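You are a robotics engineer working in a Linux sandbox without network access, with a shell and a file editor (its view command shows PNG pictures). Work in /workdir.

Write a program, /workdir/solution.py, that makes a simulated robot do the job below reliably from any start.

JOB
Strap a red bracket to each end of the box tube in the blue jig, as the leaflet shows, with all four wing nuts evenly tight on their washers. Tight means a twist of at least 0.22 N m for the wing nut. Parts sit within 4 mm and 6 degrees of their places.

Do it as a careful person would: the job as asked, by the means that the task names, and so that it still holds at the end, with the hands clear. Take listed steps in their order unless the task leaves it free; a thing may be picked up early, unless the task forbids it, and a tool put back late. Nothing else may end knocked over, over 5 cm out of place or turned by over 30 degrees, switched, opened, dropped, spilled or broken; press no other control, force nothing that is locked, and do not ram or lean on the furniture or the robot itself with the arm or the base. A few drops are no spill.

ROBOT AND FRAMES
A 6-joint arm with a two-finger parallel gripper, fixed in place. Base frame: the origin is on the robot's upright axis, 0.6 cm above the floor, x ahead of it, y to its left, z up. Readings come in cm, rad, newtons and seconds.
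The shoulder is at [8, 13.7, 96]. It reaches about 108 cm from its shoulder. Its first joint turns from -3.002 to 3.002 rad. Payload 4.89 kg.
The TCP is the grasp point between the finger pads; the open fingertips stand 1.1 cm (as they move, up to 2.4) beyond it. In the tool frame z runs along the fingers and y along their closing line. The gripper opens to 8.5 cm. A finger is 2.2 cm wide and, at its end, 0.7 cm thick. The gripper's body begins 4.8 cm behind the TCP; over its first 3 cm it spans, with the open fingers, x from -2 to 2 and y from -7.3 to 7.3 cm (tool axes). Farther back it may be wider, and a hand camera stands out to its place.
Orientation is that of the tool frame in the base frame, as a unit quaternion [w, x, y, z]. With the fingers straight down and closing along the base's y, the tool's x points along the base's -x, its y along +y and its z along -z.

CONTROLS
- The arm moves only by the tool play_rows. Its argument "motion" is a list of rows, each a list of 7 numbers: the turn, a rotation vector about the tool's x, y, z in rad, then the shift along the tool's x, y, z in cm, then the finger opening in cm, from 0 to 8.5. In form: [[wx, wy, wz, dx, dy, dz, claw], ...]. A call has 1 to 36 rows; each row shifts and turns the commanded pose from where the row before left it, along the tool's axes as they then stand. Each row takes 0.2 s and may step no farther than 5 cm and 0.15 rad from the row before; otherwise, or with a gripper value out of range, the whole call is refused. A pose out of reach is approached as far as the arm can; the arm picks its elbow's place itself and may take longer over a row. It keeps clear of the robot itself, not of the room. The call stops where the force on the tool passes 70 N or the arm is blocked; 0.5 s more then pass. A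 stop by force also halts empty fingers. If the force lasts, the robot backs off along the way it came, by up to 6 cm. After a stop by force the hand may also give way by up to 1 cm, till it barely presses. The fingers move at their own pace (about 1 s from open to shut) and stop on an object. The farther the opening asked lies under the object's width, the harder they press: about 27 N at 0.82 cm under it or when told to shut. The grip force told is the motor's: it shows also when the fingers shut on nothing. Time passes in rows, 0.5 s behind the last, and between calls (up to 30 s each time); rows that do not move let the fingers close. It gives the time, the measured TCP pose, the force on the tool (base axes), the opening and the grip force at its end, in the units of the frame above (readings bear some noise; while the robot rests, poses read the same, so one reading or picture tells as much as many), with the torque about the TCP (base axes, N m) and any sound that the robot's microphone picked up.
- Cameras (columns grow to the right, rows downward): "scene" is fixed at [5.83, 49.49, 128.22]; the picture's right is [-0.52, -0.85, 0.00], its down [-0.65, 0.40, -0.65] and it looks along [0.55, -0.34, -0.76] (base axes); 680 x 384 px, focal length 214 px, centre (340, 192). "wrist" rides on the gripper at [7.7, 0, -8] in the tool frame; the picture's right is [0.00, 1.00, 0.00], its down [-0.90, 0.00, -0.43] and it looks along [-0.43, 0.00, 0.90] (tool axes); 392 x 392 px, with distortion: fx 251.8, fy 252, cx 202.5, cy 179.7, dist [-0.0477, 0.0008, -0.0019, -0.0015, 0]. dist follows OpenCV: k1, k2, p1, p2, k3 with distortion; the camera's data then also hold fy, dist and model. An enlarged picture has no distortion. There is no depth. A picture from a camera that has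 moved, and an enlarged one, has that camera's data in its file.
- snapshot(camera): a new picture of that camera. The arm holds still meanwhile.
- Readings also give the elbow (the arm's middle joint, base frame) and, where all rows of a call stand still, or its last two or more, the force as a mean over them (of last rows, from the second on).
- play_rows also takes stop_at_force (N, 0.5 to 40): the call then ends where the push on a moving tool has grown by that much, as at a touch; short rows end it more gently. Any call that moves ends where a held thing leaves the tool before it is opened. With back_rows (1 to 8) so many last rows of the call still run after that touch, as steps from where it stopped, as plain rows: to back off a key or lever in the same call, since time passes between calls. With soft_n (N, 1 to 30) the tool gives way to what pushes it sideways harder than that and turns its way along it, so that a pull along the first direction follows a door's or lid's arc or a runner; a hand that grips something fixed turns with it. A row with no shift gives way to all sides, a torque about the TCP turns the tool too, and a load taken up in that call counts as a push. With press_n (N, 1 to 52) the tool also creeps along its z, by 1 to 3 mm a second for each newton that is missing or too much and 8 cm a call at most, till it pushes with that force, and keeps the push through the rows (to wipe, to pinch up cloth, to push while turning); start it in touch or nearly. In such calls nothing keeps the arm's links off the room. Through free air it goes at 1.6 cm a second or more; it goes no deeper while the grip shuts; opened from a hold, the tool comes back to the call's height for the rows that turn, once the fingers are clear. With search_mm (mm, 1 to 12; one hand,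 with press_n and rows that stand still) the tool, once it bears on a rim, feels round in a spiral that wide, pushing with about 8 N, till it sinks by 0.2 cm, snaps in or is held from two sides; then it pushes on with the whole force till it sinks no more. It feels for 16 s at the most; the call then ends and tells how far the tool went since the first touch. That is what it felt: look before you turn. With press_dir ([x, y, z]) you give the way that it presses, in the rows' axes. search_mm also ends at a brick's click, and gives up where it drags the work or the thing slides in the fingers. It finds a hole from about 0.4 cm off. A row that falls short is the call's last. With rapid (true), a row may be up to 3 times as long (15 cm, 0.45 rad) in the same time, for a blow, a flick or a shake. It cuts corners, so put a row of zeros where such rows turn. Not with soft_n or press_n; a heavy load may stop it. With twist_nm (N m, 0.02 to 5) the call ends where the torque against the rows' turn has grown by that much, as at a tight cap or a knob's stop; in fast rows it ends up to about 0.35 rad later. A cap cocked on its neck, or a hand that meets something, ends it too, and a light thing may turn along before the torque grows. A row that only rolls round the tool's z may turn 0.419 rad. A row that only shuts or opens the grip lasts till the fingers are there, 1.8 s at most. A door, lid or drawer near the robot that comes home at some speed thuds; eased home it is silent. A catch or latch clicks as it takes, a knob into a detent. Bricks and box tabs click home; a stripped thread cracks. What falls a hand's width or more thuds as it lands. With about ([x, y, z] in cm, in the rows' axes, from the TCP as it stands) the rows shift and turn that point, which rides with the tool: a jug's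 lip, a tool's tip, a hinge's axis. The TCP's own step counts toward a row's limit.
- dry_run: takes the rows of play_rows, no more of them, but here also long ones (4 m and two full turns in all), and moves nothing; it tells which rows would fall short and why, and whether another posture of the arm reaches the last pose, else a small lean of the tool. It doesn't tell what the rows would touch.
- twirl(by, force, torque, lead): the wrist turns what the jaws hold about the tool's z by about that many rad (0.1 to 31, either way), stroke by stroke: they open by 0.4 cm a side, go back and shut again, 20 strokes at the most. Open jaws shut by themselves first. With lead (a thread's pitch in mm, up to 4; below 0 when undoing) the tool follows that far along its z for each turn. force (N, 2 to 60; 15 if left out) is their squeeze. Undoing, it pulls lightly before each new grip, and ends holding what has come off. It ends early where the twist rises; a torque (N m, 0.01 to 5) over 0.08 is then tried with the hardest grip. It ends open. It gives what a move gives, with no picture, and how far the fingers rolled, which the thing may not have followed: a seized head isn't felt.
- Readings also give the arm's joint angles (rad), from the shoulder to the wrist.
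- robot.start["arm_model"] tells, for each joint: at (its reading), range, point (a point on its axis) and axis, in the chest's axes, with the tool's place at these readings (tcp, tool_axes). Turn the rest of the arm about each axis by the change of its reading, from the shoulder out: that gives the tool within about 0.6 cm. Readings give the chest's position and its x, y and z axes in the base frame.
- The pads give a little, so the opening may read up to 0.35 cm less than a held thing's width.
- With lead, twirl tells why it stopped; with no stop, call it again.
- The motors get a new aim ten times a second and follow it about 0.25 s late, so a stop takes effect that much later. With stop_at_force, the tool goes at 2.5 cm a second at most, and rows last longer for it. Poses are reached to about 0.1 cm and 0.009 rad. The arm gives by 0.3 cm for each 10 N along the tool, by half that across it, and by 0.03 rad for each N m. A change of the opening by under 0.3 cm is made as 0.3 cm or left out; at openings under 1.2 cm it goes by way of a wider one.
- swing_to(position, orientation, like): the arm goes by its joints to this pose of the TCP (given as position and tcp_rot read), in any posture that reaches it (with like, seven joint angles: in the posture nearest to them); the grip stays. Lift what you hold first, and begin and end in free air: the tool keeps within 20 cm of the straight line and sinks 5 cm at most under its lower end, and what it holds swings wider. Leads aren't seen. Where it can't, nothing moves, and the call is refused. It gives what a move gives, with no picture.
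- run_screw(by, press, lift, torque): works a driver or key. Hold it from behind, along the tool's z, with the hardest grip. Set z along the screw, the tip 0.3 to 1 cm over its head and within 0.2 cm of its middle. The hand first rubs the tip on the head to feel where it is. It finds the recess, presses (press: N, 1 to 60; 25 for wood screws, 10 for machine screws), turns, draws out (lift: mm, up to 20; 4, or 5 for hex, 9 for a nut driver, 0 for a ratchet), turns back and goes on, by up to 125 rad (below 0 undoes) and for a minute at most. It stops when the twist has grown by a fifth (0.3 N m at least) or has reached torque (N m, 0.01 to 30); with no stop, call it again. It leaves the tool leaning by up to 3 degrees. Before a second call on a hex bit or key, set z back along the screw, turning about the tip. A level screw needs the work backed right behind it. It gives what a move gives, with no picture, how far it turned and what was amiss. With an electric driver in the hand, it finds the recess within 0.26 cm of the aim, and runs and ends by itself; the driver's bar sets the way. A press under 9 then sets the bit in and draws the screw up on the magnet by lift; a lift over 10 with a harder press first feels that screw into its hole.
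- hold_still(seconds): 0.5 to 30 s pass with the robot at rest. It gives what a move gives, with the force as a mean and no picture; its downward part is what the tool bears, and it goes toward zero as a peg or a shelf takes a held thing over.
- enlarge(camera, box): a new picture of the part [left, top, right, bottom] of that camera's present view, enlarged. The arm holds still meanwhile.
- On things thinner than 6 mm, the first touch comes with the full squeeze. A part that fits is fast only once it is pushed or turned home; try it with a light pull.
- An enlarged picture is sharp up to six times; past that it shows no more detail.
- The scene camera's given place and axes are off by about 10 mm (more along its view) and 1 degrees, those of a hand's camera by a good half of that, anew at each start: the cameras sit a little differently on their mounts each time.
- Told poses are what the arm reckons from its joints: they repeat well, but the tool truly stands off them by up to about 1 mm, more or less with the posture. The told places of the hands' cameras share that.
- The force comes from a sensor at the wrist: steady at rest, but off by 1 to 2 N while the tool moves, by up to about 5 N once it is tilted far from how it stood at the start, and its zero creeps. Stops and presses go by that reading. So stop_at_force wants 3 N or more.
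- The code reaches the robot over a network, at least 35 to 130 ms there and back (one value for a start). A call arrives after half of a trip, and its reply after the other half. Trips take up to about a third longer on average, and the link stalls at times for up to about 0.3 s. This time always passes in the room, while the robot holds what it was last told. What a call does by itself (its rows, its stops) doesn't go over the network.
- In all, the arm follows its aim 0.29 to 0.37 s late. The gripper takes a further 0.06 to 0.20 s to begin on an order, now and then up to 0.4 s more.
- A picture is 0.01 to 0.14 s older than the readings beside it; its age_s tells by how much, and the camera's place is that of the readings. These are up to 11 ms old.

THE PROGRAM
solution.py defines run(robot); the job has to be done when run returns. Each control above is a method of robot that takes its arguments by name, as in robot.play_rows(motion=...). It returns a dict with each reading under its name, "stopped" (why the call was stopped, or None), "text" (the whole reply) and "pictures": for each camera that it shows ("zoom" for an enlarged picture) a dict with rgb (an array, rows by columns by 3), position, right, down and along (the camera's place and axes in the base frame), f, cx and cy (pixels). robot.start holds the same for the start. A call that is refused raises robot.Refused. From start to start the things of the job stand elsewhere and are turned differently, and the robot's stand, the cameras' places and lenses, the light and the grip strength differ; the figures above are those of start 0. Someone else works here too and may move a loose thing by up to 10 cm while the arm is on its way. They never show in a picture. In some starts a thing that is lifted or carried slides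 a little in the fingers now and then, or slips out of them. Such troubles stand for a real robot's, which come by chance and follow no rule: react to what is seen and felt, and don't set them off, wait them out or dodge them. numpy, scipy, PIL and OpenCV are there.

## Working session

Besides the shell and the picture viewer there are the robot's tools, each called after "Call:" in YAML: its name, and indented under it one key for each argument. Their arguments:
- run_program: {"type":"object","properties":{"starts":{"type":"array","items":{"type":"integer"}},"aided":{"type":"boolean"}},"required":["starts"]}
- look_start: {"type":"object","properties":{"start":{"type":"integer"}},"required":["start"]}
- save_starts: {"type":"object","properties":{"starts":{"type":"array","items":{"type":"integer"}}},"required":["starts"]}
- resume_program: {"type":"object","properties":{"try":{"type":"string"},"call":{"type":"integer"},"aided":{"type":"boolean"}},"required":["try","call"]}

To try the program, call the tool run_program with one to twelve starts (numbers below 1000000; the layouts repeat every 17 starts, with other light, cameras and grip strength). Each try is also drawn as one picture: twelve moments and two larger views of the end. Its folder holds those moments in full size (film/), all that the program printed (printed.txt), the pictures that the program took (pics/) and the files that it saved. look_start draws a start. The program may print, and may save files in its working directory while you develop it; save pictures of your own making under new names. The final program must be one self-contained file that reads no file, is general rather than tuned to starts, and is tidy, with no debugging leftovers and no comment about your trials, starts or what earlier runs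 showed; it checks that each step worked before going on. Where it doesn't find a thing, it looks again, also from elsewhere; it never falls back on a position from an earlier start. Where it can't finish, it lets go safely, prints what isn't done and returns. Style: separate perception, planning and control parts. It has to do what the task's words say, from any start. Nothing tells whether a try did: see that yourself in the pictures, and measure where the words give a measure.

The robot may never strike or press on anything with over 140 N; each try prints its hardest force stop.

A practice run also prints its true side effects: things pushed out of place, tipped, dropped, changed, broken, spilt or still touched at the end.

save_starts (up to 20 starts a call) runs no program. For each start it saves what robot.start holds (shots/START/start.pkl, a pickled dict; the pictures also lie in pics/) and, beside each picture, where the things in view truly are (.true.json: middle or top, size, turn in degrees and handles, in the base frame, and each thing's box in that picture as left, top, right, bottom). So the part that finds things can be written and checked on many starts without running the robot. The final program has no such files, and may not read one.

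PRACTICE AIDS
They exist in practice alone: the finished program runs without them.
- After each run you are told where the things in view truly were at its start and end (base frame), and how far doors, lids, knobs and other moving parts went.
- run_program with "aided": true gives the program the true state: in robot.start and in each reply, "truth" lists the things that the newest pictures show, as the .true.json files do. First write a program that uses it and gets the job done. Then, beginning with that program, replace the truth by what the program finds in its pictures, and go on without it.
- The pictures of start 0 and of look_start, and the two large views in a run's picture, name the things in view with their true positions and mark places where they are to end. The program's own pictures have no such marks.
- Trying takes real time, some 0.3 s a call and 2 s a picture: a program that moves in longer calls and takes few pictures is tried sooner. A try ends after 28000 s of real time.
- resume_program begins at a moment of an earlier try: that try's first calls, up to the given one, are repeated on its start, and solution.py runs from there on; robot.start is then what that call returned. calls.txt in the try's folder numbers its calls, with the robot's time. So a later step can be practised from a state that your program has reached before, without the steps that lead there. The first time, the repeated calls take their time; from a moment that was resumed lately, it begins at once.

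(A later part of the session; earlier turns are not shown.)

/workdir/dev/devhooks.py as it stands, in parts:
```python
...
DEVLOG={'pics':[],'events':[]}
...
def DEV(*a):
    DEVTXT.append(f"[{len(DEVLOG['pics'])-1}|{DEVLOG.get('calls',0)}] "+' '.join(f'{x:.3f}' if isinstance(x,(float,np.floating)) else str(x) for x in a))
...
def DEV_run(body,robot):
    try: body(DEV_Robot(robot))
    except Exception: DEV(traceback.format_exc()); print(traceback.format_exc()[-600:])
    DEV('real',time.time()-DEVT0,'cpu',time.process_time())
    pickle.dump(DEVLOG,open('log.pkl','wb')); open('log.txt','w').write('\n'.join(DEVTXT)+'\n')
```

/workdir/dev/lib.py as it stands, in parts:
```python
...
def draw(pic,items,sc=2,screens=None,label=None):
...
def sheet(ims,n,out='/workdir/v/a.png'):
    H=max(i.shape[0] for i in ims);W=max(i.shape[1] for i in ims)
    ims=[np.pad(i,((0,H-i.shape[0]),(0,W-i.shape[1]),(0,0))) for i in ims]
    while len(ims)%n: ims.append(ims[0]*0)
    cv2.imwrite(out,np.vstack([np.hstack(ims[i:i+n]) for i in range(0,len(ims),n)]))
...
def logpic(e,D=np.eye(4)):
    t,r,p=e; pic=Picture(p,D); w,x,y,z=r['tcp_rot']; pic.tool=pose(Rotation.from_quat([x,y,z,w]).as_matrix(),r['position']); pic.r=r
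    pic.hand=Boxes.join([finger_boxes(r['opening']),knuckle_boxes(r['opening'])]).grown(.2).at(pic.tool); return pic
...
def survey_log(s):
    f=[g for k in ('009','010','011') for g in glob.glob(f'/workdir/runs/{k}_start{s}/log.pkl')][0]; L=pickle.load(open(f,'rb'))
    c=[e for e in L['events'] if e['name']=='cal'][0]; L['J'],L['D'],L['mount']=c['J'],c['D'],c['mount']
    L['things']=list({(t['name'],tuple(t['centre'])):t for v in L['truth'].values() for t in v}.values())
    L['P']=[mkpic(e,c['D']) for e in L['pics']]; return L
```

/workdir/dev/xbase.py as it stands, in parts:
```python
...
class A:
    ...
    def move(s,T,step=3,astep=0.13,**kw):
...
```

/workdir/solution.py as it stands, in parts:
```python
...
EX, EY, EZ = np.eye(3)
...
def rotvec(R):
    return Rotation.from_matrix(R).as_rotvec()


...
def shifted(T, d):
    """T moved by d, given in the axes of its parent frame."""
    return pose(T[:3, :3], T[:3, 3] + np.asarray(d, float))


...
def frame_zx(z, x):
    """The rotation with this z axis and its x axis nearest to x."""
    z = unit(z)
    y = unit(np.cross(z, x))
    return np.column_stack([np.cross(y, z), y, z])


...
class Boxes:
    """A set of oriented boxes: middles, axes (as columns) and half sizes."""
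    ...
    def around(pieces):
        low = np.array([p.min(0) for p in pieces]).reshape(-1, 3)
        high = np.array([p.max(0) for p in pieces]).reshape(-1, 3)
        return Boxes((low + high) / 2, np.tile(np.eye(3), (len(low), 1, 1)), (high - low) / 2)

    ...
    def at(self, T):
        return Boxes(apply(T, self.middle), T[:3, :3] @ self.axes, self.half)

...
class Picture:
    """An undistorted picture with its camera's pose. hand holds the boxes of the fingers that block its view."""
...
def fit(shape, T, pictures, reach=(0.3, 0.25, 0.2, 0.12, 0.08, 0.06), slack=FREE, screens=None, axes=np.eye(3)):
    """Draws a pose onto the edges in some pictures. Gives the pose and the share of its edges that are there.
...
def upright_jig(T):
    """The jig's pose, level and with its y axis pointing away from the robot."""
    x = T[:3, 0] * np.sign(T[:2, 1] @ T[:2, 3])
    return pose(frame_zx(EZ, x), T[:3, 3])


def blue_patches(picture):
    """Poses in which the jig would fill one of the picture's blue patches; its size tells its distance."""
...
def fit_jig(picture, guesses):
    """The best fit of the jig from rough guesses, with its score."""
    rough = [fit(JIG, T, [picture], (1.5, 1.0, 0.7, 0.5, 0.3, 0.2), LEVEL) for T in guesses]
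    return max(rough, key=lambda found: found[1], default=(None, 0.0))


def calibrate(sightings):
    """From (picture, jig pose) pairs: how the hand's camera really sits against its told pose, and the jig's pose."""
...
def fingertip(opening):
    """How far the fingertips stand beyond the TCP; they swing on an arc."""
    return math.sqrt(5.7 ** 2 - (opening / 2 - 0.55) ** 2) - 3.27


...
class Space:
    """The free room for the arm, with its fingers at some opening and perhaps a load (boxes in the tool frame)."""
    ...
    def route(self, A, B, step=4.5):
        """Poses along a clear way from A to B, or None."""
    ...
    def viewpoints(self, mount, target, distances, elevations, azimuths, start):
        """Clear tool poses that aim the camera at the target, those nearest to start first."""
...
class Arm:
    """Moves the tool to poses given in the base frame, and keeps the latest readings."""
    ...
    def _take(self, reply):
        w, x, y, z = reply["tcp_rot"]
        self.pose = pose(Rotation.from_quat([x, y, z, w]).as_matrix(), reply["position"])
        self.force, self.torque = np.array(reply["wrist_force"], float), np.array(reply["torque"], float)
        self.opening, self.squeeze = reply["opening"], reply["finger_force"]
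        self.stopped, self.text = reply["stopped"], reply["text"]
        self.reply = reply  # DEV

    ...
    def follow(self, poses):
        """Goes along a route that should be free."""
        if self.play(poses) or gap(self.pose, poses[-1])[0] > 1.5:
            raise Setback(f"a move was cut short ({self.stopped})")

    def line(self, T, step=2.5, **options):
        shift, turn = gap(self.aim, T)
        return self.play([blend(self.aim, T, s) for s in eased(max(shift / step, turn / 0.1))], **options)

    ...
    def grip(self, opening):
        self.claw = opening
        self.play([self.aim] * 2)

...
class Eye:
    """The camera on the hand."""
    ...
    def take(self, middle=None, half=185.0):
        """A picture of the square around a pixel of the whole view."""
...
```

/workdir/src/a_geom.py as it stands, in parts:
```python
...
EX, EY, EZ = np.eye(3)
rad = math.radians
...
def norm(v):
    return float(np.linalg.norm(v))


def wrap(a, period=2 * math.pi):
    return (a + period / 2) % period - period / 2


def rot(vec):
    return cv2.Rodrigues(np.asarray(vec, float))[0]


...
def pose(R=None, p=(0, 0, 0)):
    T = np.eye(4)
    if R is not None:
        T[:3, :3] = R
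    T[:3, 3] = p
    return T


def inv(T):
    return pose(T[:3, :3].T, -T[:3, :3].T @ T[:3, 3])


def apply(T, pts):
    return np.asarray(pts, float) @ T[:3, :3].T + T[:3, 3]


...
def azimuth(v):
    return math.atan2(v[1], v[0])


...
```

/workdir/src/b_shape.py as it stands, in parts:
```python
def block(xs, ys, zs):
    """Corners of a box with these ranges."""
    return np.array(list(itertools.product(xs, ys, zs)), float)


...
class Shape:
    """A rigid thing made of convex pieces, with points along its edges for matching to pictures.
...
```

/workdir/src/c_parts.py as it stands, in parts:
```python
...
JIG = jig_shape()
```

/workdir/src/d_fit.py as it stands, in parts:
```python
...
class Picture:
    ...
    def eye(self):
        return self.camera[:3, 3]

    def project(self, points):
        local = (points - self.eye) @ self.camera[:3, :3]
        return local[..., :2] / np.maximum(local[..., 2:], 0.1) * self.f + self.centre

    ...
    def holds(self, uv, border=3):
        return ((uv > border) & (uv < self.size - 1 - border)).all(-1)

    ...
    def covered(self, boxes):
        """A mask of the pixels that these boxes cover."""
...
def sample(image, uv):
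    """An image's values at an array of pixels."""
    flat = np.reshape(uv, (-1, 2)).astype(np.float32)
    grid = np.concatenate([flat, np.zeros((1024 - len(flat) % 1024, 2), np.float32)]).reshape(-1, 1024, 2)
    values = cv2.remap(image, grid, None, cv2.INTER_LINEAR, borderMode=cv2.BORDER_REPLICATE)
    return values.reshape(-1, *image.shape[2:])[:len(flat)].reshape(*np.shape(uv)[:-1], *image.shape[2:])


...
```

```bash
cd /workdir && cat dev/lib.py dev/devhooks.py dev/x4.py
```

```text
import pickle,sys,glob,time
for _f in sorted(glob.glob('/workdir/src/*.py')): exec(compile(open(_f).read(),_f,'exec'))
np.set_printoptions(precision=3,suppress=True,linewidth=170)
def draw(pic,items,sc=2,screens=None,label=None):
    im=cv2.resize(pic.rgb[:,:,::-1],None,fx=sc,fy=sc,interpolation=cv2.INTER_CUBIC if sc>=1 else cv2.INTER_AREA)
    for k,(sh,T) in enumerate(items):
        i,w,uv,n=pic.edges(sh,T,screens)
        for p,m in zip((uv+.5)*sc-.5,n):
            t=np.array([m[1],-m[0]])*1.0
            cv2.line(im,tuple(((p-t)*16).round().astype(int)),tuple(((p+t)*16).round().astype(int)),[(0,255,255),(255,0,255),(0,255,0),(255,255,0)][k%4],1,cv2.LINE_AA,4)
    if label: cv2.putText(im,label,(4,14),0,0.45,(0,0,0),3); cv2.putText(im,label,(4,14),0,0.45,(255,255,255),1)
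    return im
def sheet(ims,n,out='/workdir/v/a.png'):
    H=max(i.shape[0] for i in ims);W=max(i.shape[1] for i in ims)
    ims=[np.pad(i,((0,H-i.shape[0]),(0,W-i.shape[1]),(0,0))) for i in ims]
    while len(ims)%n: ims.append(ims[0]*0)
    cv2.imwrite(out,np.vstack([np.hstack(ims[i:i+n]) for i in range(0,len(ims),n)]))
def measure(build,P,obs,reach=(0.3,0.2,0.15,0.1,0.07,0.05,0.05),fixed=(),prior=0.15):
    """obs: list of [picture,T]; each picture has its own free pose. Fits the parameters in P."""
    from scipy.spatial import cKDTree
    keys=[k for k in P if k not in fixed]; P=dict(P)
    for r in reach:
        sh=build(**P); D=[]
        feat=lambda s:np.hstack([s.points,(s.side1+s.side2)*2,np.abs(s.tangents)])
        for k in keys:
            s2=build(**{**P,k:P[k]+1e-3}); d,j=cKDTree(feat(s2)).query(feat(sh))
            dd=s2.points[j]-sh.points; dd-=sh.tangents*(dd*sh.tangents).sum(1)[:,None]; dd/=1e-3; dd[np.linalg.norm(dd,axis=1)>5]=0; D.append(dd)
        D=np.array(D); n=len(keys); N=n+6*len(obs); Js=[];ms=[];ws=[]
        for k,(pic,T) in enumerate(obs):
            i,w,uv,nr=pic.edges(sh,T); mid=apply(T,sh.middle); px=max(2,r*pic.pixels_per_cm(mid))
            m,ds=find_edges(pic,uv,nr,px); pts=apply(T,sh.points[i]); g=edge_gradient(pic,pts,nr)
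            J=np.zeros((len(i),N)); J[:,:n]=np.einsum('kpi,pi->pk',D[:,i],g@T[:3,:3]); J[:,n+6*k:n+6*k+3]=np.cross(pts-mid,g); J[:,n+6*k+3:n+6*k+6]=g
            Js.append(J/px);ms.append(m/px);ws.append(w*ds)
        J,m,w0=map(np.concatenate,(Js,ms,ws)); x=np.zeros(N)
        for wd in (1,.6,.4,.3):
            w=w0/(1+((m-J@x)/wd)**2)**2; x=np.linalg.solve(J.T@(J*w[:,None])+np.diag([prior**-2*.3]*n+[1]*(N-n)),J.T@(w*m))
        for k,v in zip(keys,x): P[k]+=v
        for k,o in enumerate(obs): o[1]=shifted(turned(o[1],x[n+6*k:n+6*k+3],apply(o[1],sh.middle)),x[n+6*k+3:n+6*k+6])
    print({k:round(float(v),3) for k,v in P.items()}); return P
def logpic(e,D=np.eye(4)):
    t,r,p=e; pic=Picture(p,D); w,x,y,z=r['tcp_rot']; pic.tool=pose(Rotation.from_quat([x,y,z,w]).as_matrix(),r['position']); pic.r=r
    pic.hand=Boxes.join([finger_boxes(r['opening']),knuckle_boxes(r['opening'])]).grown(.2).at(pic.tool); return pic
D3=pose(rot([-0.006,-0.007,0.002]),[0.105,-0.352,0.916])
def mkpic(e,D=None):
    rgb=cv2.imdecode(e['png'],1); t=e['told']
    p=Picture(dict(rgb=rgb,along=t[:3,2],right=t[:3,0],position=t[:3,3],f=e['f'],cx=e['centre'][0]+.5,cy=e['centre'][1]+.5))
    p.camera=e['camera'] if D is None else t@D; p.tool=e['tool']; o=e['opening']; p.opening=o
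    p.hand=Boxes.join([finger_boxes(o).grown(0.08), knuckle_boxes(o).grown(0.1)]).at(p.tool); return p
def survey_log(s):
    f=[g for k in ('009','010','011') for g in glob.glob(f'/workdir/runs/{k}_start{s}/log.pkl')][0]; L=pickle.load(open(f,'rb'))
    c=[e for e in L['events'] if e['name']=='cal'][0]; L['J'],L['D'],L['mount']=c['J'],c['D'],c['mount']
    L['things']=list({(t['name'],tuple(t['centre'])):t for v in L['truth'].values() for t in v}.values())
    L['P']=[mkpic(e,c['D']) for e in L['pics']]; return L
import pickle,time,traceback
DEVLOG={'pics':[],'events':[]}
np.set_printoptions(precision=3,suppress=True,linewidth=170)
DEVTXT=[]; DEVT0=time.time()
def DEV_picture(p,eye):
    p.id=len(DEVLOG['pics'])
    DEVLOG['pics'].append(dict(png=cv2.imencode('.png',p.rgb)[1],told=p.told,camera=p.camera,f=p.f,centre=p.centre,tool=p.tool,opening=eye.arm.opening,t=eye.arm.reply['time_s']))
def DEV(*a):
    DEVTXT.append(f"[{len(DEVLOG['pics'])-1}|{DEVLOG.get('calls',0)}] "+' '.join(f'{x:.3f}' if isinstance(x,(float,np.floating)) else str(x) for x in a))
def DEV_event(name,**k): DEVLOG['events'].append(dict(name=name,pic=len(DEVLOG['pics'])-1,**k))
class DEV_Robot:
    def __init__(s,r): s._r=r; s.start=r.start; s.Refused=r.Refused; DEVLOG['calls']=0; DEVLOG['truth']={}
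    def __getattr__(s,n):
        def f(**k):
            r=getattr(s._r,n)(**k); DEVLOG['calls']+=1
            if 'truth' in r: DEVLOG['truth'][len(DEVLOG['pics'])]=r['truth']
            extra=[l for l in r['text'].split('\n') if l.split(':')[0] not in ('time_s','position','tcp_rot','wrist_force','torque','opening','finger_force','joint angles','elbow','chest position','chest axes','taken') and not l.startswith('joints allow') and 'times; it has' not in l]
            if extra: DEV('   >>',n,' / '.join(extra)[:400])
            return r
        return f
def DEV_run(body,robot):
    try: body(DEV_Robot(robot))
    except Exception: DEV(traceback.format_exc()); print(traceback.format_exc()[-600:])
    DEV('real',time.time()-DEVT0,'cpu',time.process_time())
    pickle.dump(DEVLOG,open('log.pkl','wb')); open('log.txt','w').write('\n'.join(DEVTXT)+'\n')

def body(robot):
    arm=Arm(robot); eye=Eye(arm)
    p=Picture(robot.start['pictures']['scene']); J,s=fit_jig(p,blue_patches(p)); J=upright_jig(J)
    def space():
        ob=Boxes.around([block((-150,150),(-40,80),(-20,7)),block((-30,30),(16,60),(0,15)),block((-30,30),(20,60),(0,30)),block((28,80),(-25,60),(0,22)),block((-150,150),(32,60),(0,150)),block((-90,-58),(-90,60),(0,150))]).at(J)
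        return Space(arm.kin,ob,arm.opening)
    def view(t,d,el,az):
        S=space(); y=azimuth(J[:3,1])
        for T in S.viewpoints(eye.mount,apply(J,t),d,np.radians(el),y+np.radians(az),arm.aim):
            r=S.route(arm.aim,T)
            if r: arm.follow(r+r[-1:]); return True
        DEV('no view',t,el,az)
    view((0,0,0),[36],[75],[0]); p=eye.take(); J,s=fit_jig(p,blue_patches(p)+[J]); J=upright_jig(J); sight=[]; DEV(s,J[:3,3])
    for el,az in ((65,0),(38,0),(38,80),(65,130),(95,90),(95,0),(95,-90),(65,-130),(38,-80)):
        if view((0,0,0),[23,27,32],[el,el+(65-el)*.3],[az]):
            p=eye.take(); T,s=fit(JIG,J,[p],(1.2,.8,.5,.3,.2,.1)); DEV(el,az,s,T[:3,3]); sight.append((p,T))
    eye.correction,J,rms=calibrate(sight); DEV('cal',rotvec(eye.correction[:3,:3]),eye.correction[:3,3],J[:3,3],rms)
    DEV_event('cal',J=J,D=eye.correction,mount=eye.mount)
    for x,y in ((-42,-4),(-42,14),(-18,14),(-18,-8),(4,-8),(4,14),(26,14),(26,-8)):
        if view((x,y,0),[36,42,48],[78,68,58],[0,20,-20] if x<-30 else [0]):
            eye.take(); DEV_event('wide'); eye.take((105,125),105); eye.take((290,125),105)
    view((0,24,10),[45],[35],[0]); eye.take(); DEV_event('leaf')
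    view((36,0,5),[42],[45],[-70]); eye.take(); DEV_event('rack')
    view((0,0,0),[25],[65],[0])
    for o in (8.5,3.8,1.0):
        arm.grip(o); eye.take((196,280),40+17*o); DEV_event('pads')
    DEV(arm.reply['time_s'])
def run(robot): DEV_run(body,robot)
```

```bash
cd /workdir && ls runs/ | head -50; ls runs/009_start0 runs/009_start0/film | head -40; ls start0/pics; python -c "
import json;d=json.load(open('shots/0/pics/'+__import__('os').listdir('shots/0/pics')[0])) if 0 else None"; ls shots/0 shots/0/pics; python - <<'E'
exec(open('/workdir/dev/lib.py').read())
L=survey_log(17) if glob.glob('/workdir/runs/0*_start17') else None
print(len(L['P']))
for t in L['things']: print(t)
E
```

```text
002_start1
003_start3
004_start3
005_start3
006_start13
008_start3
009_start0
009_start1
009_start2
010_start10
010_start11
010_start12
010_start13
010_start14
010_start3
010_start4
010_start5
010_start6
010_start7
010_start8
010_start9
011_start15
011_start16
runs/009_start0:
calls.txt
film
film.png
log.pkl
log.txt
pics
printed.txt
solution.py

runs/009_start0/film:
00_0s.png
01_5s.png
02_12s.png
03_12s.png
04_19s.png
05_26s.png
06_33s.png
07_40s.png
08_47s.png
09_47s.png
10_53s.png
11_54s.png
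000_scene.json
000_scene.png
000_wrist.json
000_wrist.png
shots/0:
pics
start.pkl

shots/0/pics:
000_scene.json
000_scene.png
000_scene.true.json
000_wrist.json
000_wrist.png
000_wrist.true.jsonTraceback (most recent call last):
  File "<stdin>", line 3, in <module>
TypeError: 'NoneType' object is not subscriptable
```

View /workdir/start0/pics/000_scene.png

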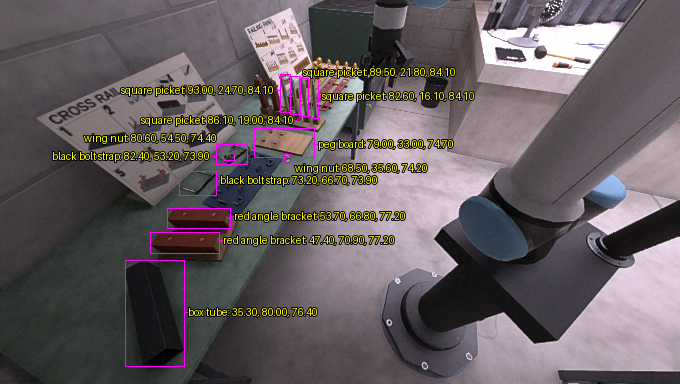

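```bash
cd /workdir && python - <<'E'
exec(open('/workdir/dev/lib.py').read())
L=survey_log(0)
print(len(L['P']))
J=L['J']
for t in L['things']:
    if t['name'] in ('square picket','railing post'): continue
    print({k:v for k,v in t.items() if k not in('box',)}, apply(inv(J),t['centre']))
ev=[e for e in L['events'] if e['name'] in('wide','leaf','rack')]
sheet([draw(L['P'][e['pic']],[(JIG,J)],1) for e in ev]+[draw(L['P'][ev[3]['pic']+1],[],1),draw(L['P'][-2],[],1)],4)
print(L['P'][10].size)
E
```

```text
38
{'name': 'box tube', 'centre': [35.3, 80.0, 76.4], 'size': [22.0, 4.0, 6.0], 'yaw': -171.0, 'tilt': 0, 'foot_top_z': [73.4, 79.4]} [-40.857  -5.935   2.289]
{'name': 'black bolt strap', 'centre': [73.2, 66.7, 73.9], 'size': [9.6, 1.2, 7.4], 'yaw': -49.0, 'tilt': 92, 'foot_top_z': [73.2, 74.7]} [-6.526 14.915 -0.211]
{'name': 'red angle bracket', 'centre': [47.4, 70.9, 77.2], 'size': [15.6, 3.8, 3.8], 'yaw': -122.0, 'tilt': 90, 'foot_top_z': [75.3, 79.1]} [-26.145  -2.359   3.089]
{'name': 'large washer', 'centre': [78.8, 36.9, 75.7], 'size': [2.4, 2.4, 0.2], 'yaw': -138.0, 'tilt': 0, 'foot_top_z': [75.6, 75.8]} [20.058  0.331  1.589]
{'name': 'large washer', 'centre': [82.8, 32.4, 75.7], 'size': [2.4, 2.4, 0.2], 'yaw': -138.0, 'tilt': 0, 'foot_top_z': [75.6, 75.8]} [26.074  0.567  1.589]
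{'name': 'black bolt strap', 'centre': [82.4, 53.2, 73.9], 'size': [9.6, 1.2, 7.4], 'yaw': -62.0, 'tilt': 92, 'foot_top_z': [73.2, 74.7]} [ 9.745 13.458 -0.211]
{'name': 'red angle bracket', 'centre': [53.7, 66.8, 77.2], 'size': [15.6, 3.8, 3.8], 'yaw': -122.0, 'tilt': 90, 'foot_top_z': [75.3, 79.1]} [-18.978  -0.092   3.089]
{'name': 'large washer', 'centre': [82.6, 40.2, 75.7], 'size': [2.4, 2.4, 0.2], 'yaw': -138.0, 'tilt': 0, 'foot_top_z': [75.6, 75.8]} [19.919  5.362  1.589]
{'name': 'large washer', 'centre': [86.6, 35.7, 75.7], 'size': [2.4, 2.4, 0.2], 'yaw': -138.0, 'tilt': 0, 'foot_top_z': [75.6, 75.8]} [25.935  5.598  1.589]
{'name': 'wing nut', 'centre': [80.6, 54.5, 74.4], 'size': [3.8, 1.7, 2.1], 'yaw': -105.0, 'tilt': 0, 'foot_top_z': [73.4, 75.5]} [ 7.598 12.892  0.289]
{'name': 'wing nut', 'centre': [84.9, 52.2, 74.1], 'size': [3.8, 1.7, 2.1], 'yaw': 143.0, 'tilt': 123, 'foot_top_z': [72.8, 75.4]} [12.105 14.755 -0.011]
{'name': 'wing nut', 'centre': [79.9, 47.2, 74.4], 'size': [3.8, 1.7, 2.1], 'yaw': 150.0, 'tilt': 0, 'foot_top_z': [73.4, 75.5]} [12.796  7.718  0.289]
{'name': 'wing nut', 'centre': [68.5, 35.6, 74.2], 'size': [3.8, 1.7, 2.1], 'yaw': -12.0, 'tilt': 90, 'foot_top_z': [72.8, 75.7]} [14.526 -8.454  0.089]
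{'name': 'leaflet', 'centre': [87.5, 68.0, 88.1], 'size': [42.0, 12.1, 29.5], 'yaw': -50.0, 'tilt': 0, 'foot_top_z': [73.4, 102.9]} [ 1.544 26.792 13.989]
{'name': 'peg board', 'centre': [79.0, 33.0, 74.7], 'size': [12.0, 21.0, 2.6], 'yaw': -48.0, 'tilt': 0, 'foot_top_z': [73.4, 76.0]} [23.199 -1.989  0.589]
{'name': 'batten board', 'centre': [50.1, 69.2, 76.1], 'size': [13.0, 17.0, 5.4], 'yaw': -32.0, 'tilt': 0, 'foot_top_z': [73.4, 78.8]} [-23.118  -1.351   1.989]
[392 392]
```

View /workdir/v/a.png

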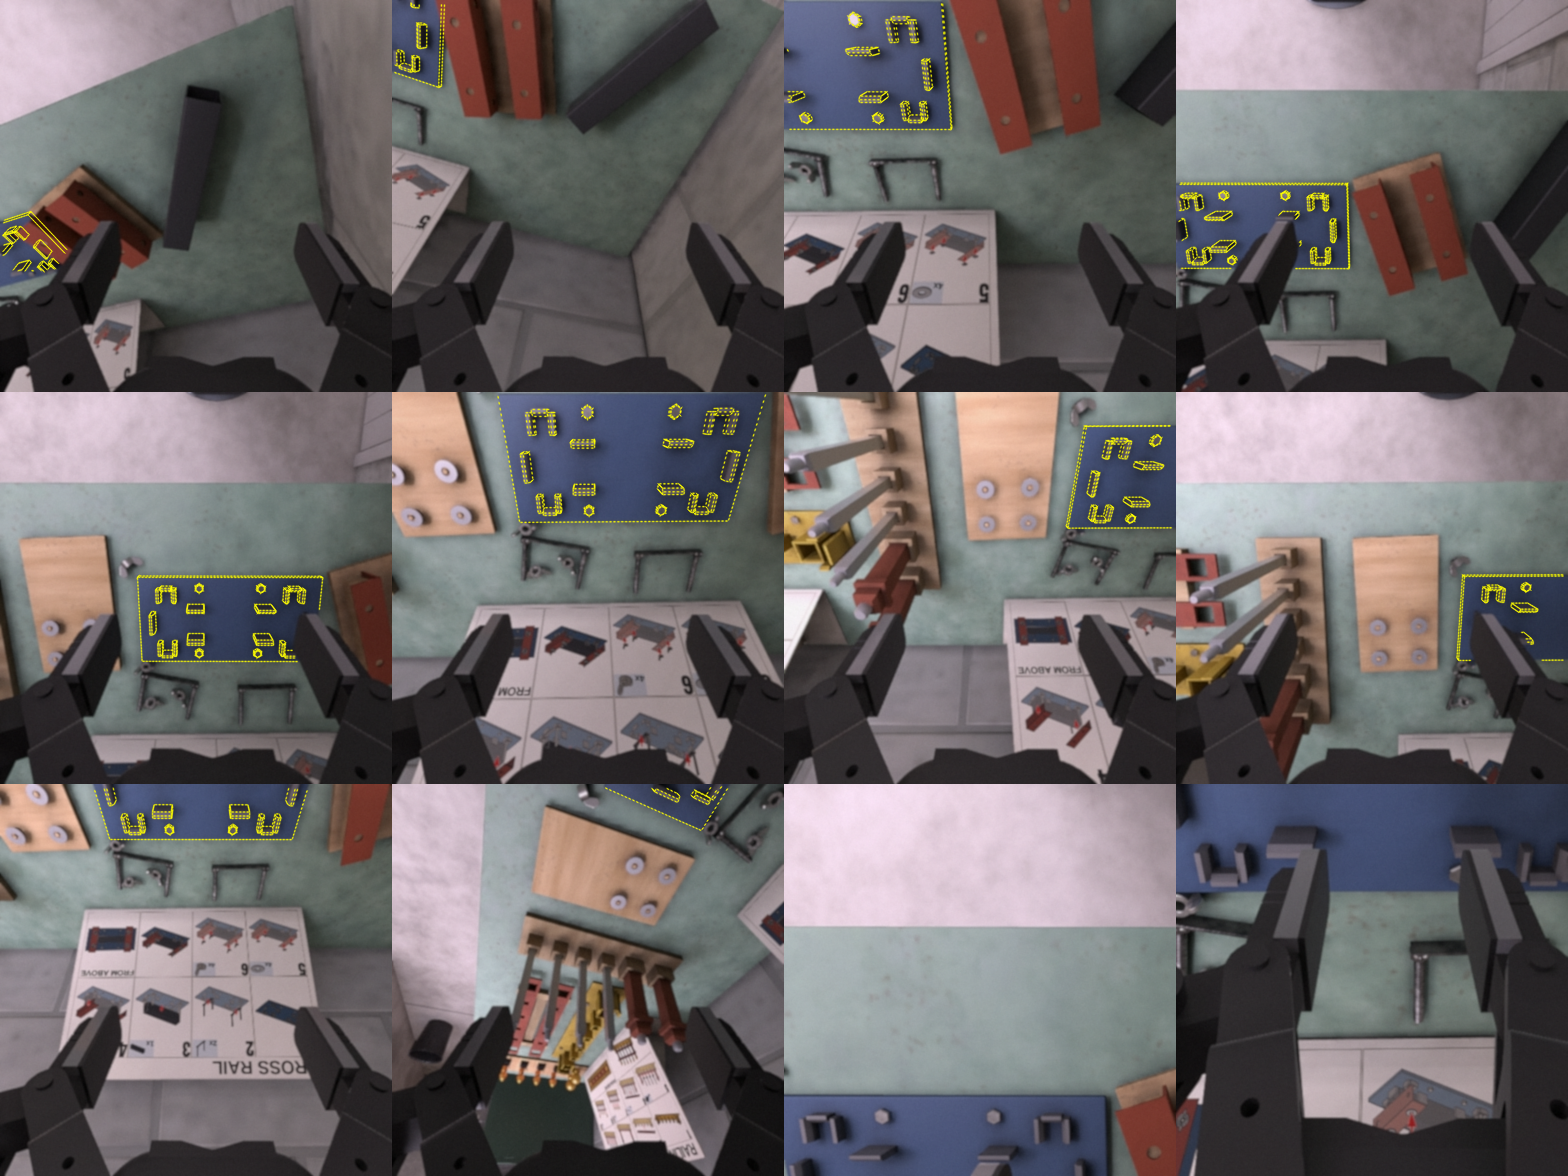

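```bash
cd /workdir
python - <<'E'
exec(open('/workdir/dev/lib.py').read())
L=pickle.load(open('/workdir/runs/006_start13/log.pkl','rb'))
print([(i,e[0]) for i,e in enumerate(L)])
L=pickle.load(open('/workdir/dev/log3.pkl','rb'))
print([(i,e[0]) for i,e in enumerate(L)])
ims=[]
for s in range(17):
    L=survey_log(s); J=L['J']
    e=[e for e in L['events'] if e['name']=='rack'][0]
    ims.append(draw(L['P'][e['pic']],[],0.65,label=str(s)))
    for t in L['things']:
        if t['name'] in('bar stand',) or (s<2 and t['name'] in ('square picket','railing post')): print(s,t['name'],t['size'],apply(inv(J),t['centre']),round(wrap(t['yaw']-np.degrees(azimuth(J[:3,0])),360),1),t['foot_top_z'])
sheet(ims,6)
E
```

```text
[(0, 'hand'), (1, 'arm'), (2, 'hand'), (3, 'arm'), (4, 'hand'), (5, 'arm'), (6, 'hand'), (7, 'hand'), (8, 'fing'), (9, 'fing'), (10, 'fing'), (11, 'fing'), (12, 'fing'), (13, 'fing'), (14, 'fing'), (15, 'fing'), (16, 'fing'), (17, 'fing'), (18, 'fing'), (19, 'fing'), (20, 'br'), (21, 'br'), (22, 'br'), (23, 'br'), (24, 'tube'), (25, 'tube'), (26, 'peg'), (27, 'peg'), (28, 'peg'), (29, 'peg'), (30, 'peg'), (31, 'peg'), (32, 'leaf'), (33, 'rack')]
[(0, 'v'), (1, 'v'), (2, 'v'), (3, 'v'), (4, 'v'), (5, 'v'), (6, 'v'), (7, 'v'), (8, 'v'), (9, 'v')]
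0 square picket [1.2, 1.2, 18.4] [38.518 -0.982  9.989] -0.4 [74.9, 93.3]
0 square picket [1.2, 1.2, 18.4] [38.524 -5.386  9.989] -0.4 [74.9, 93.3]
0 square picket [1.2, 1.2, 18.4] [38.544 -9.932  9.989] -0.4 [74.9, 93.3]
0 square picket [1.2, 1.2, 18.4] [38.498  3.563  9.989] -0.4 [74.9, 93.3]
0 railing post [3.4, 3.4, 16.5] [38.486  8.749  9.089] -0.4 [74.9, 91.4]
1 square picket [1.2, 1.2, 18.4] [38.585 -1.14   9.995] -0.2 [76.2, 94.6]
1 square picket [1.2, 1.2, 18.4] [38.527 -5.667  9.995] -0.2 [76.2, 94.6]
1 square picket [1.2, 1.2, 18.4] [38.557  3.338  9.995] -0.2 [76.2, 94.6]
1 square picket [1.2, 1.2, 18.4] [ 38.47  -10.194   9.995] -0.2 [76.2, 94.6]
1 railing post [3.4, 3.4, 16.5] [38.577  8.535  8.995] -0.2 [76.2, 92.7]
1 railing post [3.4, 3.4, 16.5] [38.621 14.898  8.995] -0.2 [76.2, 92.7]
4 bar stand [9.0, 30.5, 4.5] [38.476  2.657  1.505] -0.1 [74.6, 79.1]
```

View /workdir/v/a.png

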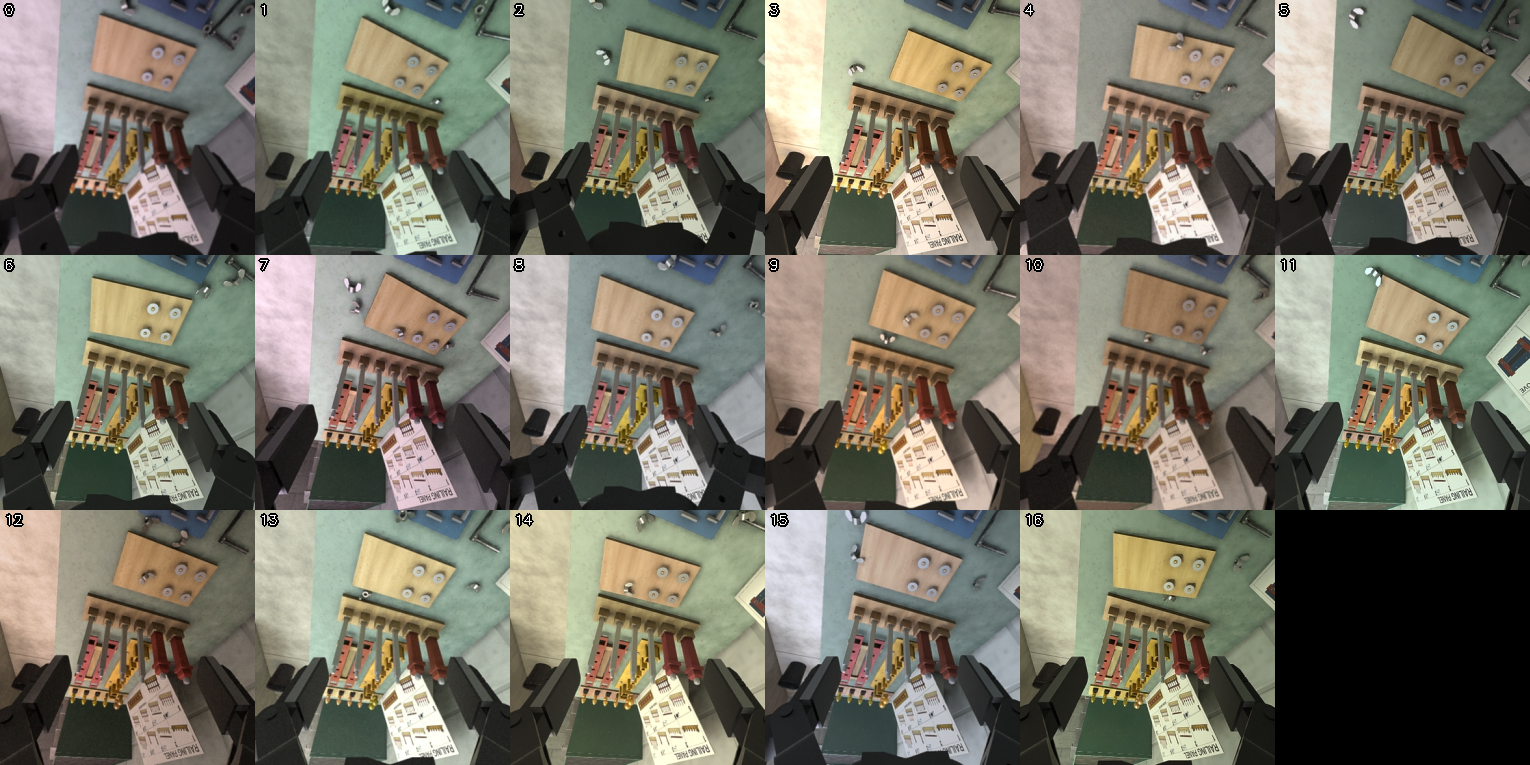

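```bash
cd /workdir
python - <<'E'
exec(open('/workdir/dev/lib.py').read())
L=pickle.load(open('/workdir/runs/006_start13/log.pkl','rb'))
S=survey_log(13); D=S['D']; J=S['J']
T={t['name']:t for t in S['things']}
def tp(t): return pose(rot(EZ*rad(t['yaw'])),[*t['centre'][:2],J[2,3]-.8])
peg=Shape([block((-6,6),(-10.5,10.5),(0,1.2))],.4); bat=Shape([block((-6.5,6.5),(-8.5,8.5),(0,1.2))],.4)
ims=[draw(logpic(L[i],D),[(bat,tp(T['batten board']))] if i<24 else [(peg,tp(T['peg board']))],1.3) for i in (20,21,22,23,26,27,28,29,31)]
sheet(ims,3)
for s in (0,1,2,3):
  S=survey_log(s)
  T={t['name']:t for t in S['things']}
  for t in S['things']:
    if 'bracket' in t['name']: print(apply(inv(tp(T['batten board'])),t['centre']),t['yaw']-T['batten board']['yaw'])
E
```

```text
[-3.191  0.011  2.988] -90.0
[ 4.325 -0.128  2.988] -90.0
[-3.225  0.014  4.288] -90.0
[ 4.254 -0.031  4.288] -90.0
[-3.189 -0.01   3.988] -90.0
[4.393 0.024 3.988] -90.0
[-3.253  0.     4.388] -90.0
[4.243 0.    4.388] -90.0
```

View /workdir/v/a.png

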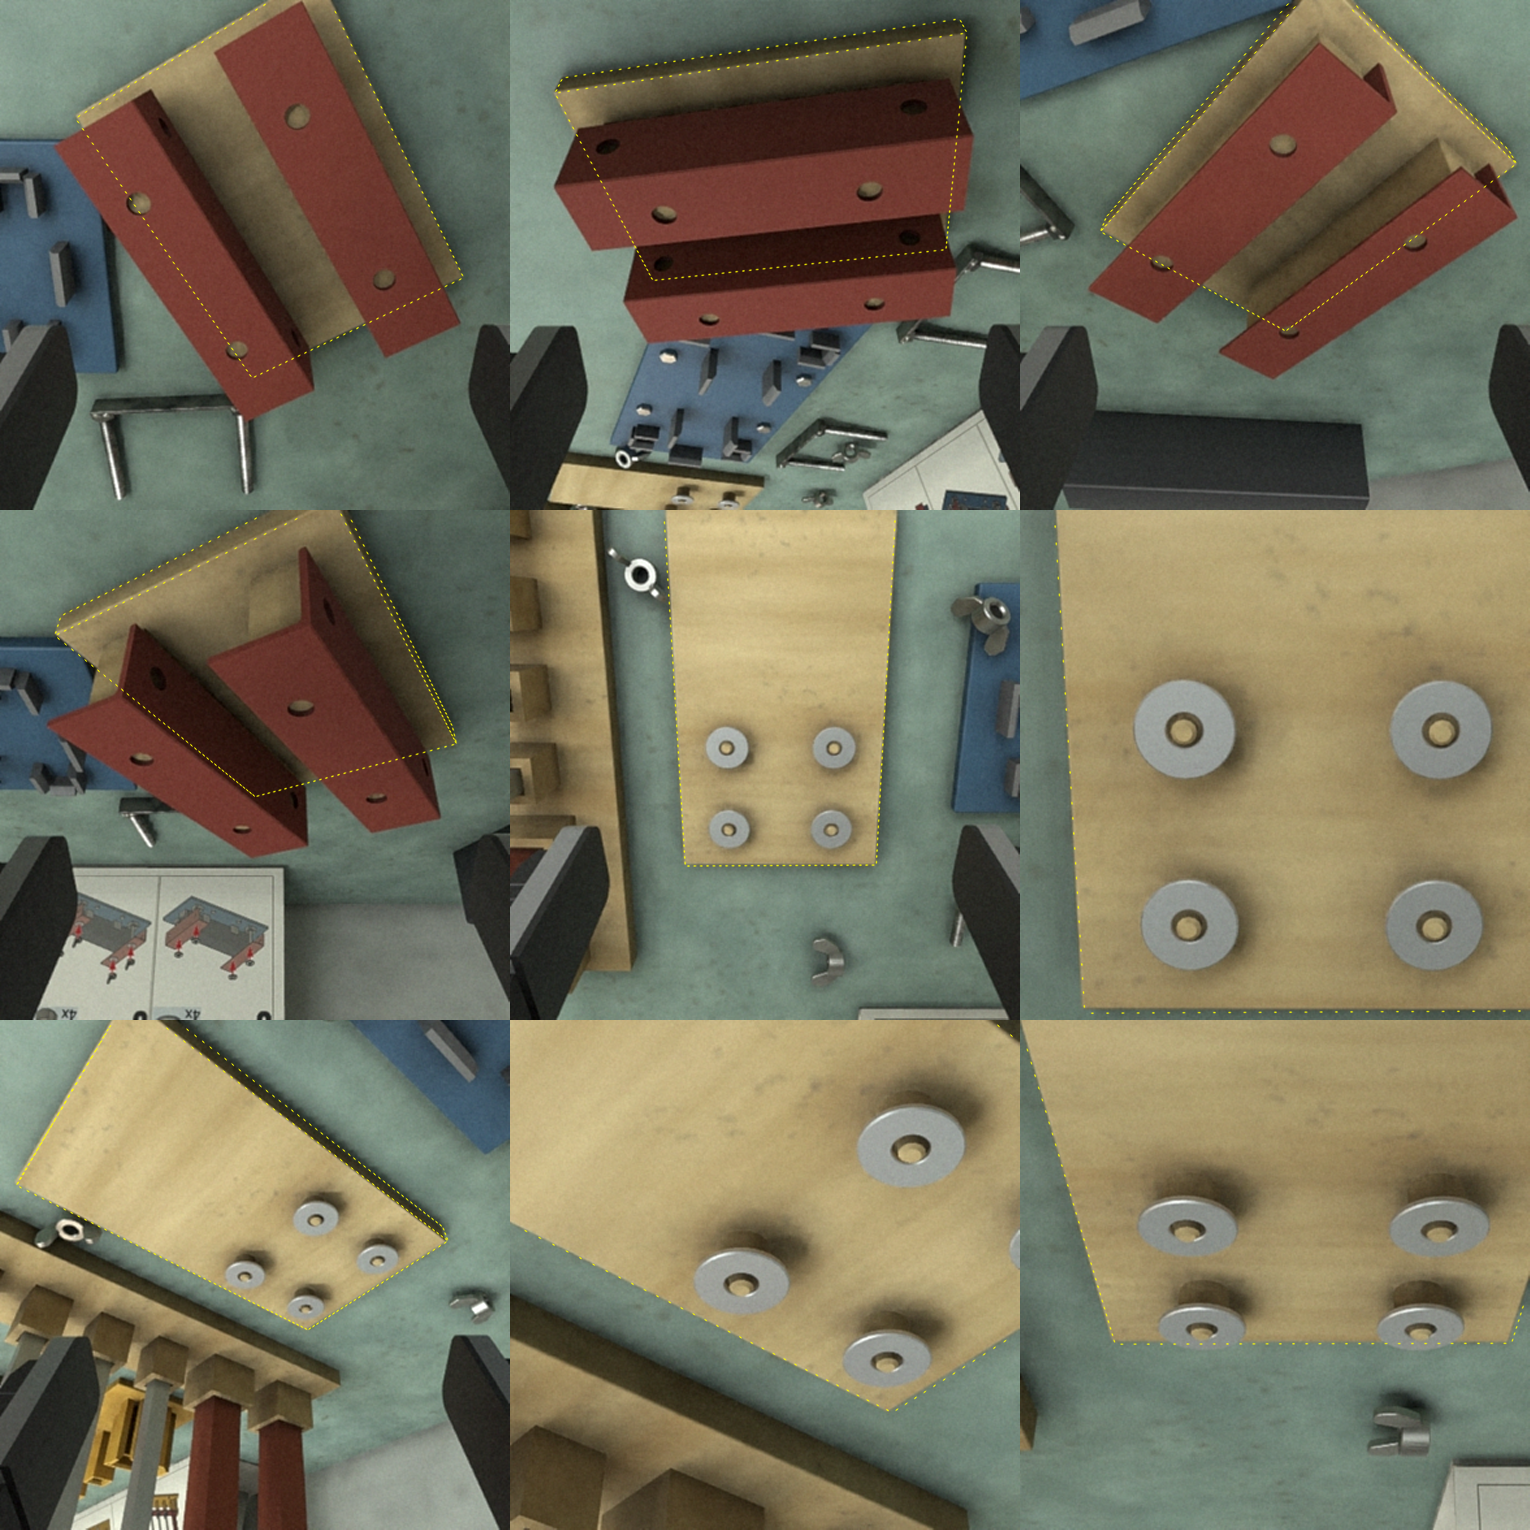

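```bash
cd /workdir && python - <<'E'
exec(open('/workdir/dev/lib.py').read())
ims=[]
for s in (0,5,11,7):
    L=survey_log(s); J=L['J']; k=5
    X,Y=np.meshgrid(np.arange(-75,75,1/k),np.arange(45,-32,-1/k)); W=apply(J,np.stack([X,Y,X*0-.8],-1))
    out=np.zeros(X.shape+(3,),np.uint8); best=np.full(X.shape,1e9)
    for e in L['events']:
        if e['name'] in('wide','rack'):
            p=L['P'][e['pic']]; uv=p.project(W); ok=p.holds(uv)&(sample(p.covered(p.hand).astype(np.float32),uv)<.1)
            d=np.linalg.norm(W[...,:2]-p.eye[:2],axis=2); m=ok&(d<best); out[m]=sample(p.rgb,uv)[m]; best[m]=d[m]
    out=np.ascontiguousarray(out[...,::-1])
    for x in range(-70,75,10):
        for y in range(-30,45,10): cv2.circle(out,((x+75)*k,(45-y)*k),2 if x*y else 3,(0,255,255),-1)
    ims.append(out); print(s,apply(inv(J),[8,13.7,96]),apply(inv(J),[0,0,96]))
sheet(ims,2)
for s in range(17):
    J=survey_log(s)['J']; print(s,apply(inv(J),[8,13.7,96]).round(0),end='; ')
E
```

```text
0 [ -6.943 -69.108  21.889] [ -1.432 -83.985  21.889]
5 [-12.525 -55.061  21.622] [-10.83  -70.835  21.622]
11 [-36.025 -59.469  22.071] [-22.422 -67.634  22.071]
7 [ -7.12  -51.302  21.853] [ -4.109 -66.879  21.853]
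0 [ -7. -69.  22.]; 1 [ -8. -51.  21.]; 2 [-14. -63.  21.]; 3 [-17. -58.  20.]; 4 [-14. -67.  21.]; 5 [-13. -55.  22.]; 6 [-13. -51.  21.]; 7 [ -7. -51.  22.]; 8 [ -2. -66.  22.]; 9 [  1. -64.  22.]; 10 [-12. -59.  22.]; 11 [-36. -59.  22.]; 12 [ -6. -60.  22.]; 13 [-14. -57.  21.]; 14 [-18. -66.  21.]; 15 [ -6. -54.  20.]; 16 [ -3. -59.  21.]; 
```

View /workdir/v/a.png

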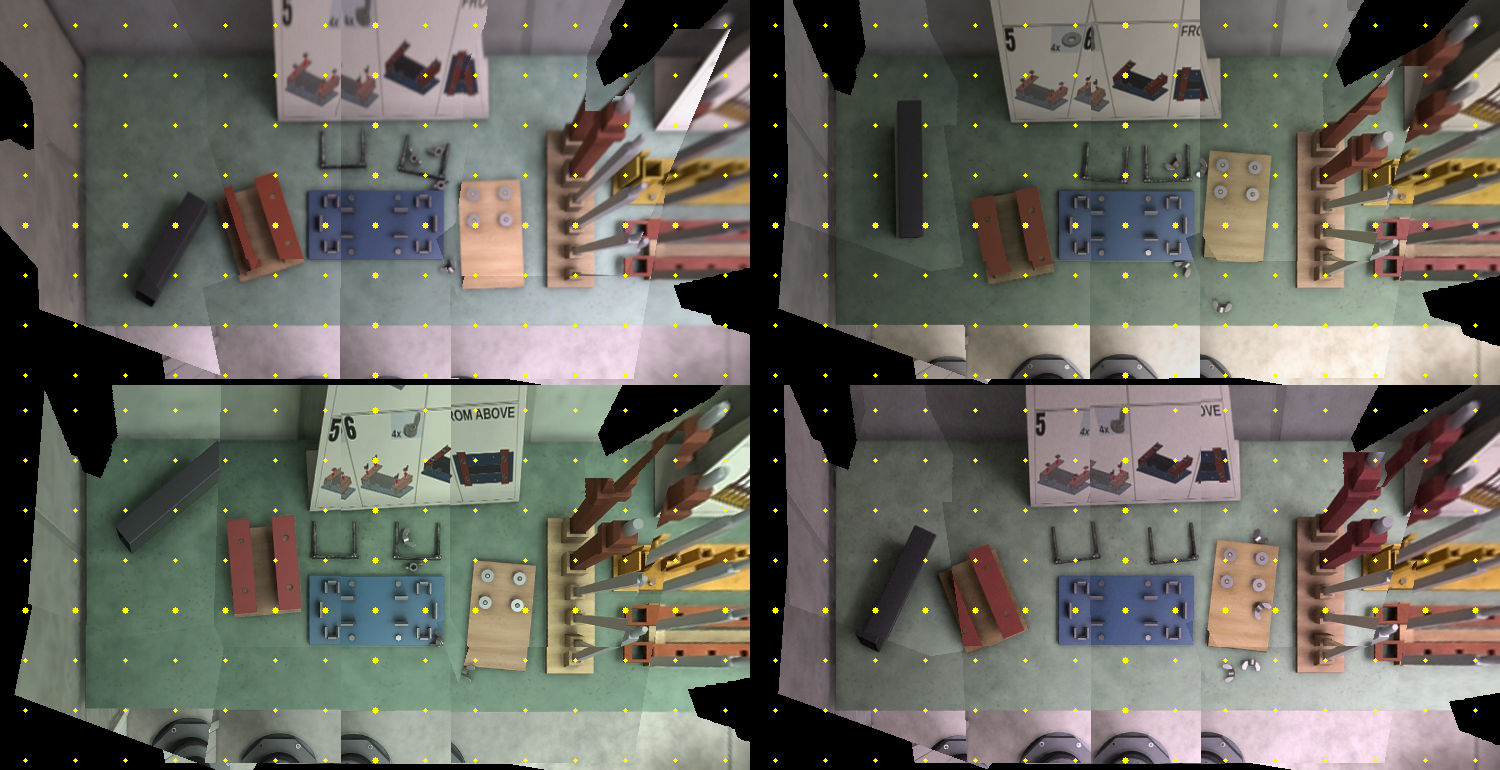

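```bash
cd /workdir
sed -i "s/'chest axes','taken')/'chest axes','taken','mean force')/" dev/devhooks.py
cat > dev/x5.py <<'E'

def body(robot):
    arm=Arm(robot); eye=Eye(arm); DEV(robot.start['arm_model']['range'])
    p=Picture(robot.start['pictures']['scene']); J,s=fit_jig(p,blue_patches(p)); J=upright_jig(J)
    def space():
        ob=Boxes.around([block((-150,150),(-40,80),(-20,7)),block((-30,30),(16,60),(0,15)),block((-30,30),(20,60),(0,30)),block((28,80),(-25,60),(0,22)),block((-150,150),(32,60),(0,150)),block((-90,-58),(-90,60),(0,150))]).at(J)
        return Space(arm.kin,ob,arm.opening)
    def view(t,d,el,az):
        S=space(); y=azimuth(J[:3,1])
        for T in S.viewpoints(eye.mount,apply(J,t),d,np.radians(el),y+np.radians(az),arm.aim):
            r=S.route(arm.aim,T)
            if r: arm.follow(r+r[-1:]); return True
        DEV('no view',t,el,az)
    view((0,0,0),[36],[75],[0]); p=eye.take(); J,s=fit_jig(p,blue_patches(p)+[J]); J=upright_jig(J); sight=[]; DEV(s,J[:3,3])
    for el,az in ((65,0),(38,0),(38,80),(65,130),(95,90),(95,0),(95,-90),(65,-130),(38,-80)):
        if view((0,0,0),[23,27,32],[el,el+(65-el)*.3],[az]):
            p=eye.take(); T,s=fit(JIG,J,[p],(1.2,.8,.5,.3,.2,.1)); sight.append((p,T))
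    eye.correction,J,rms=calibrate(sight); DEV('cal',rotvec(eye.correction[:3,:3]),eye.correction[:3,3],J[:3,3],rms)
    T=J@pose(frame_zx(-EZ,-EY),(0,0,12)); arm.follow(space().route(arm.aim,T)); arm.grip(0); DEV(arm.opening,arm.squeeze)
    T=shifted(T,-EZ*8.6); arm.line(T); T0=arm.pose; c=np.zeros(3)
    def rows(L,tag='',**k):
        nonlocal c
        t=arm.reply['time_s']; arm._take(robot.play_rows(motion=[[0,0,0,*map(float,d),0] for d in L],**k)); c=c+np.sum(L,0); D=inv(T0)@arm.pose
        DEV(tag,'cmd',c,'got',D[:3,3],'err',D[:3,3]-c,'rot',rotvec(D[:3,:3]),'F',arm.force,'tip',arm.pose[2,3]-J[2,3]-fingertip(0),'dt',arm.reply['time_s']-t)
    for i in range(8): rows([(0.03,0,0)],'x')
    for i in range(6): rows([(0,0.02,-0.3),(0,0,0),(0,0,0.3)],'updown')
    for i in range(4): rows([(0,-0.02,-0.15),(0,0,0.15)],'updown small')
    for i in range(9): rows([(0.0,0,0.15)],'down')
    rows([(0,0,-1)],'up')
    rows([(0,0,.1)]*15,'stop',stop_at_force=4)
    rows([(0,0,0)]*2,'still')
    rows([(0,0,-1)],'up')
    rows([(0,0,.3)]*5,'stop',stop_at_force=4)
    rows([(0,0,-.3)],'up')
    rows([(0,0,0)]*6,'press',press_n=5)
    rows([(0,0,0)]*2,'still')
    rows([(0,0,-1)],'up')
    rows([(0,0,-3)],'up')
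    DEV([t['foot_top_z'][0] for v in DEVLOG['truth'].values() for t in v if 'board' in t['name']][:2])
def run(robot): DEV_run(body,robot)
E
cat src/*.py dev/devhooks.py dev/x5.py > solution.py
```

```text
(no output)
```

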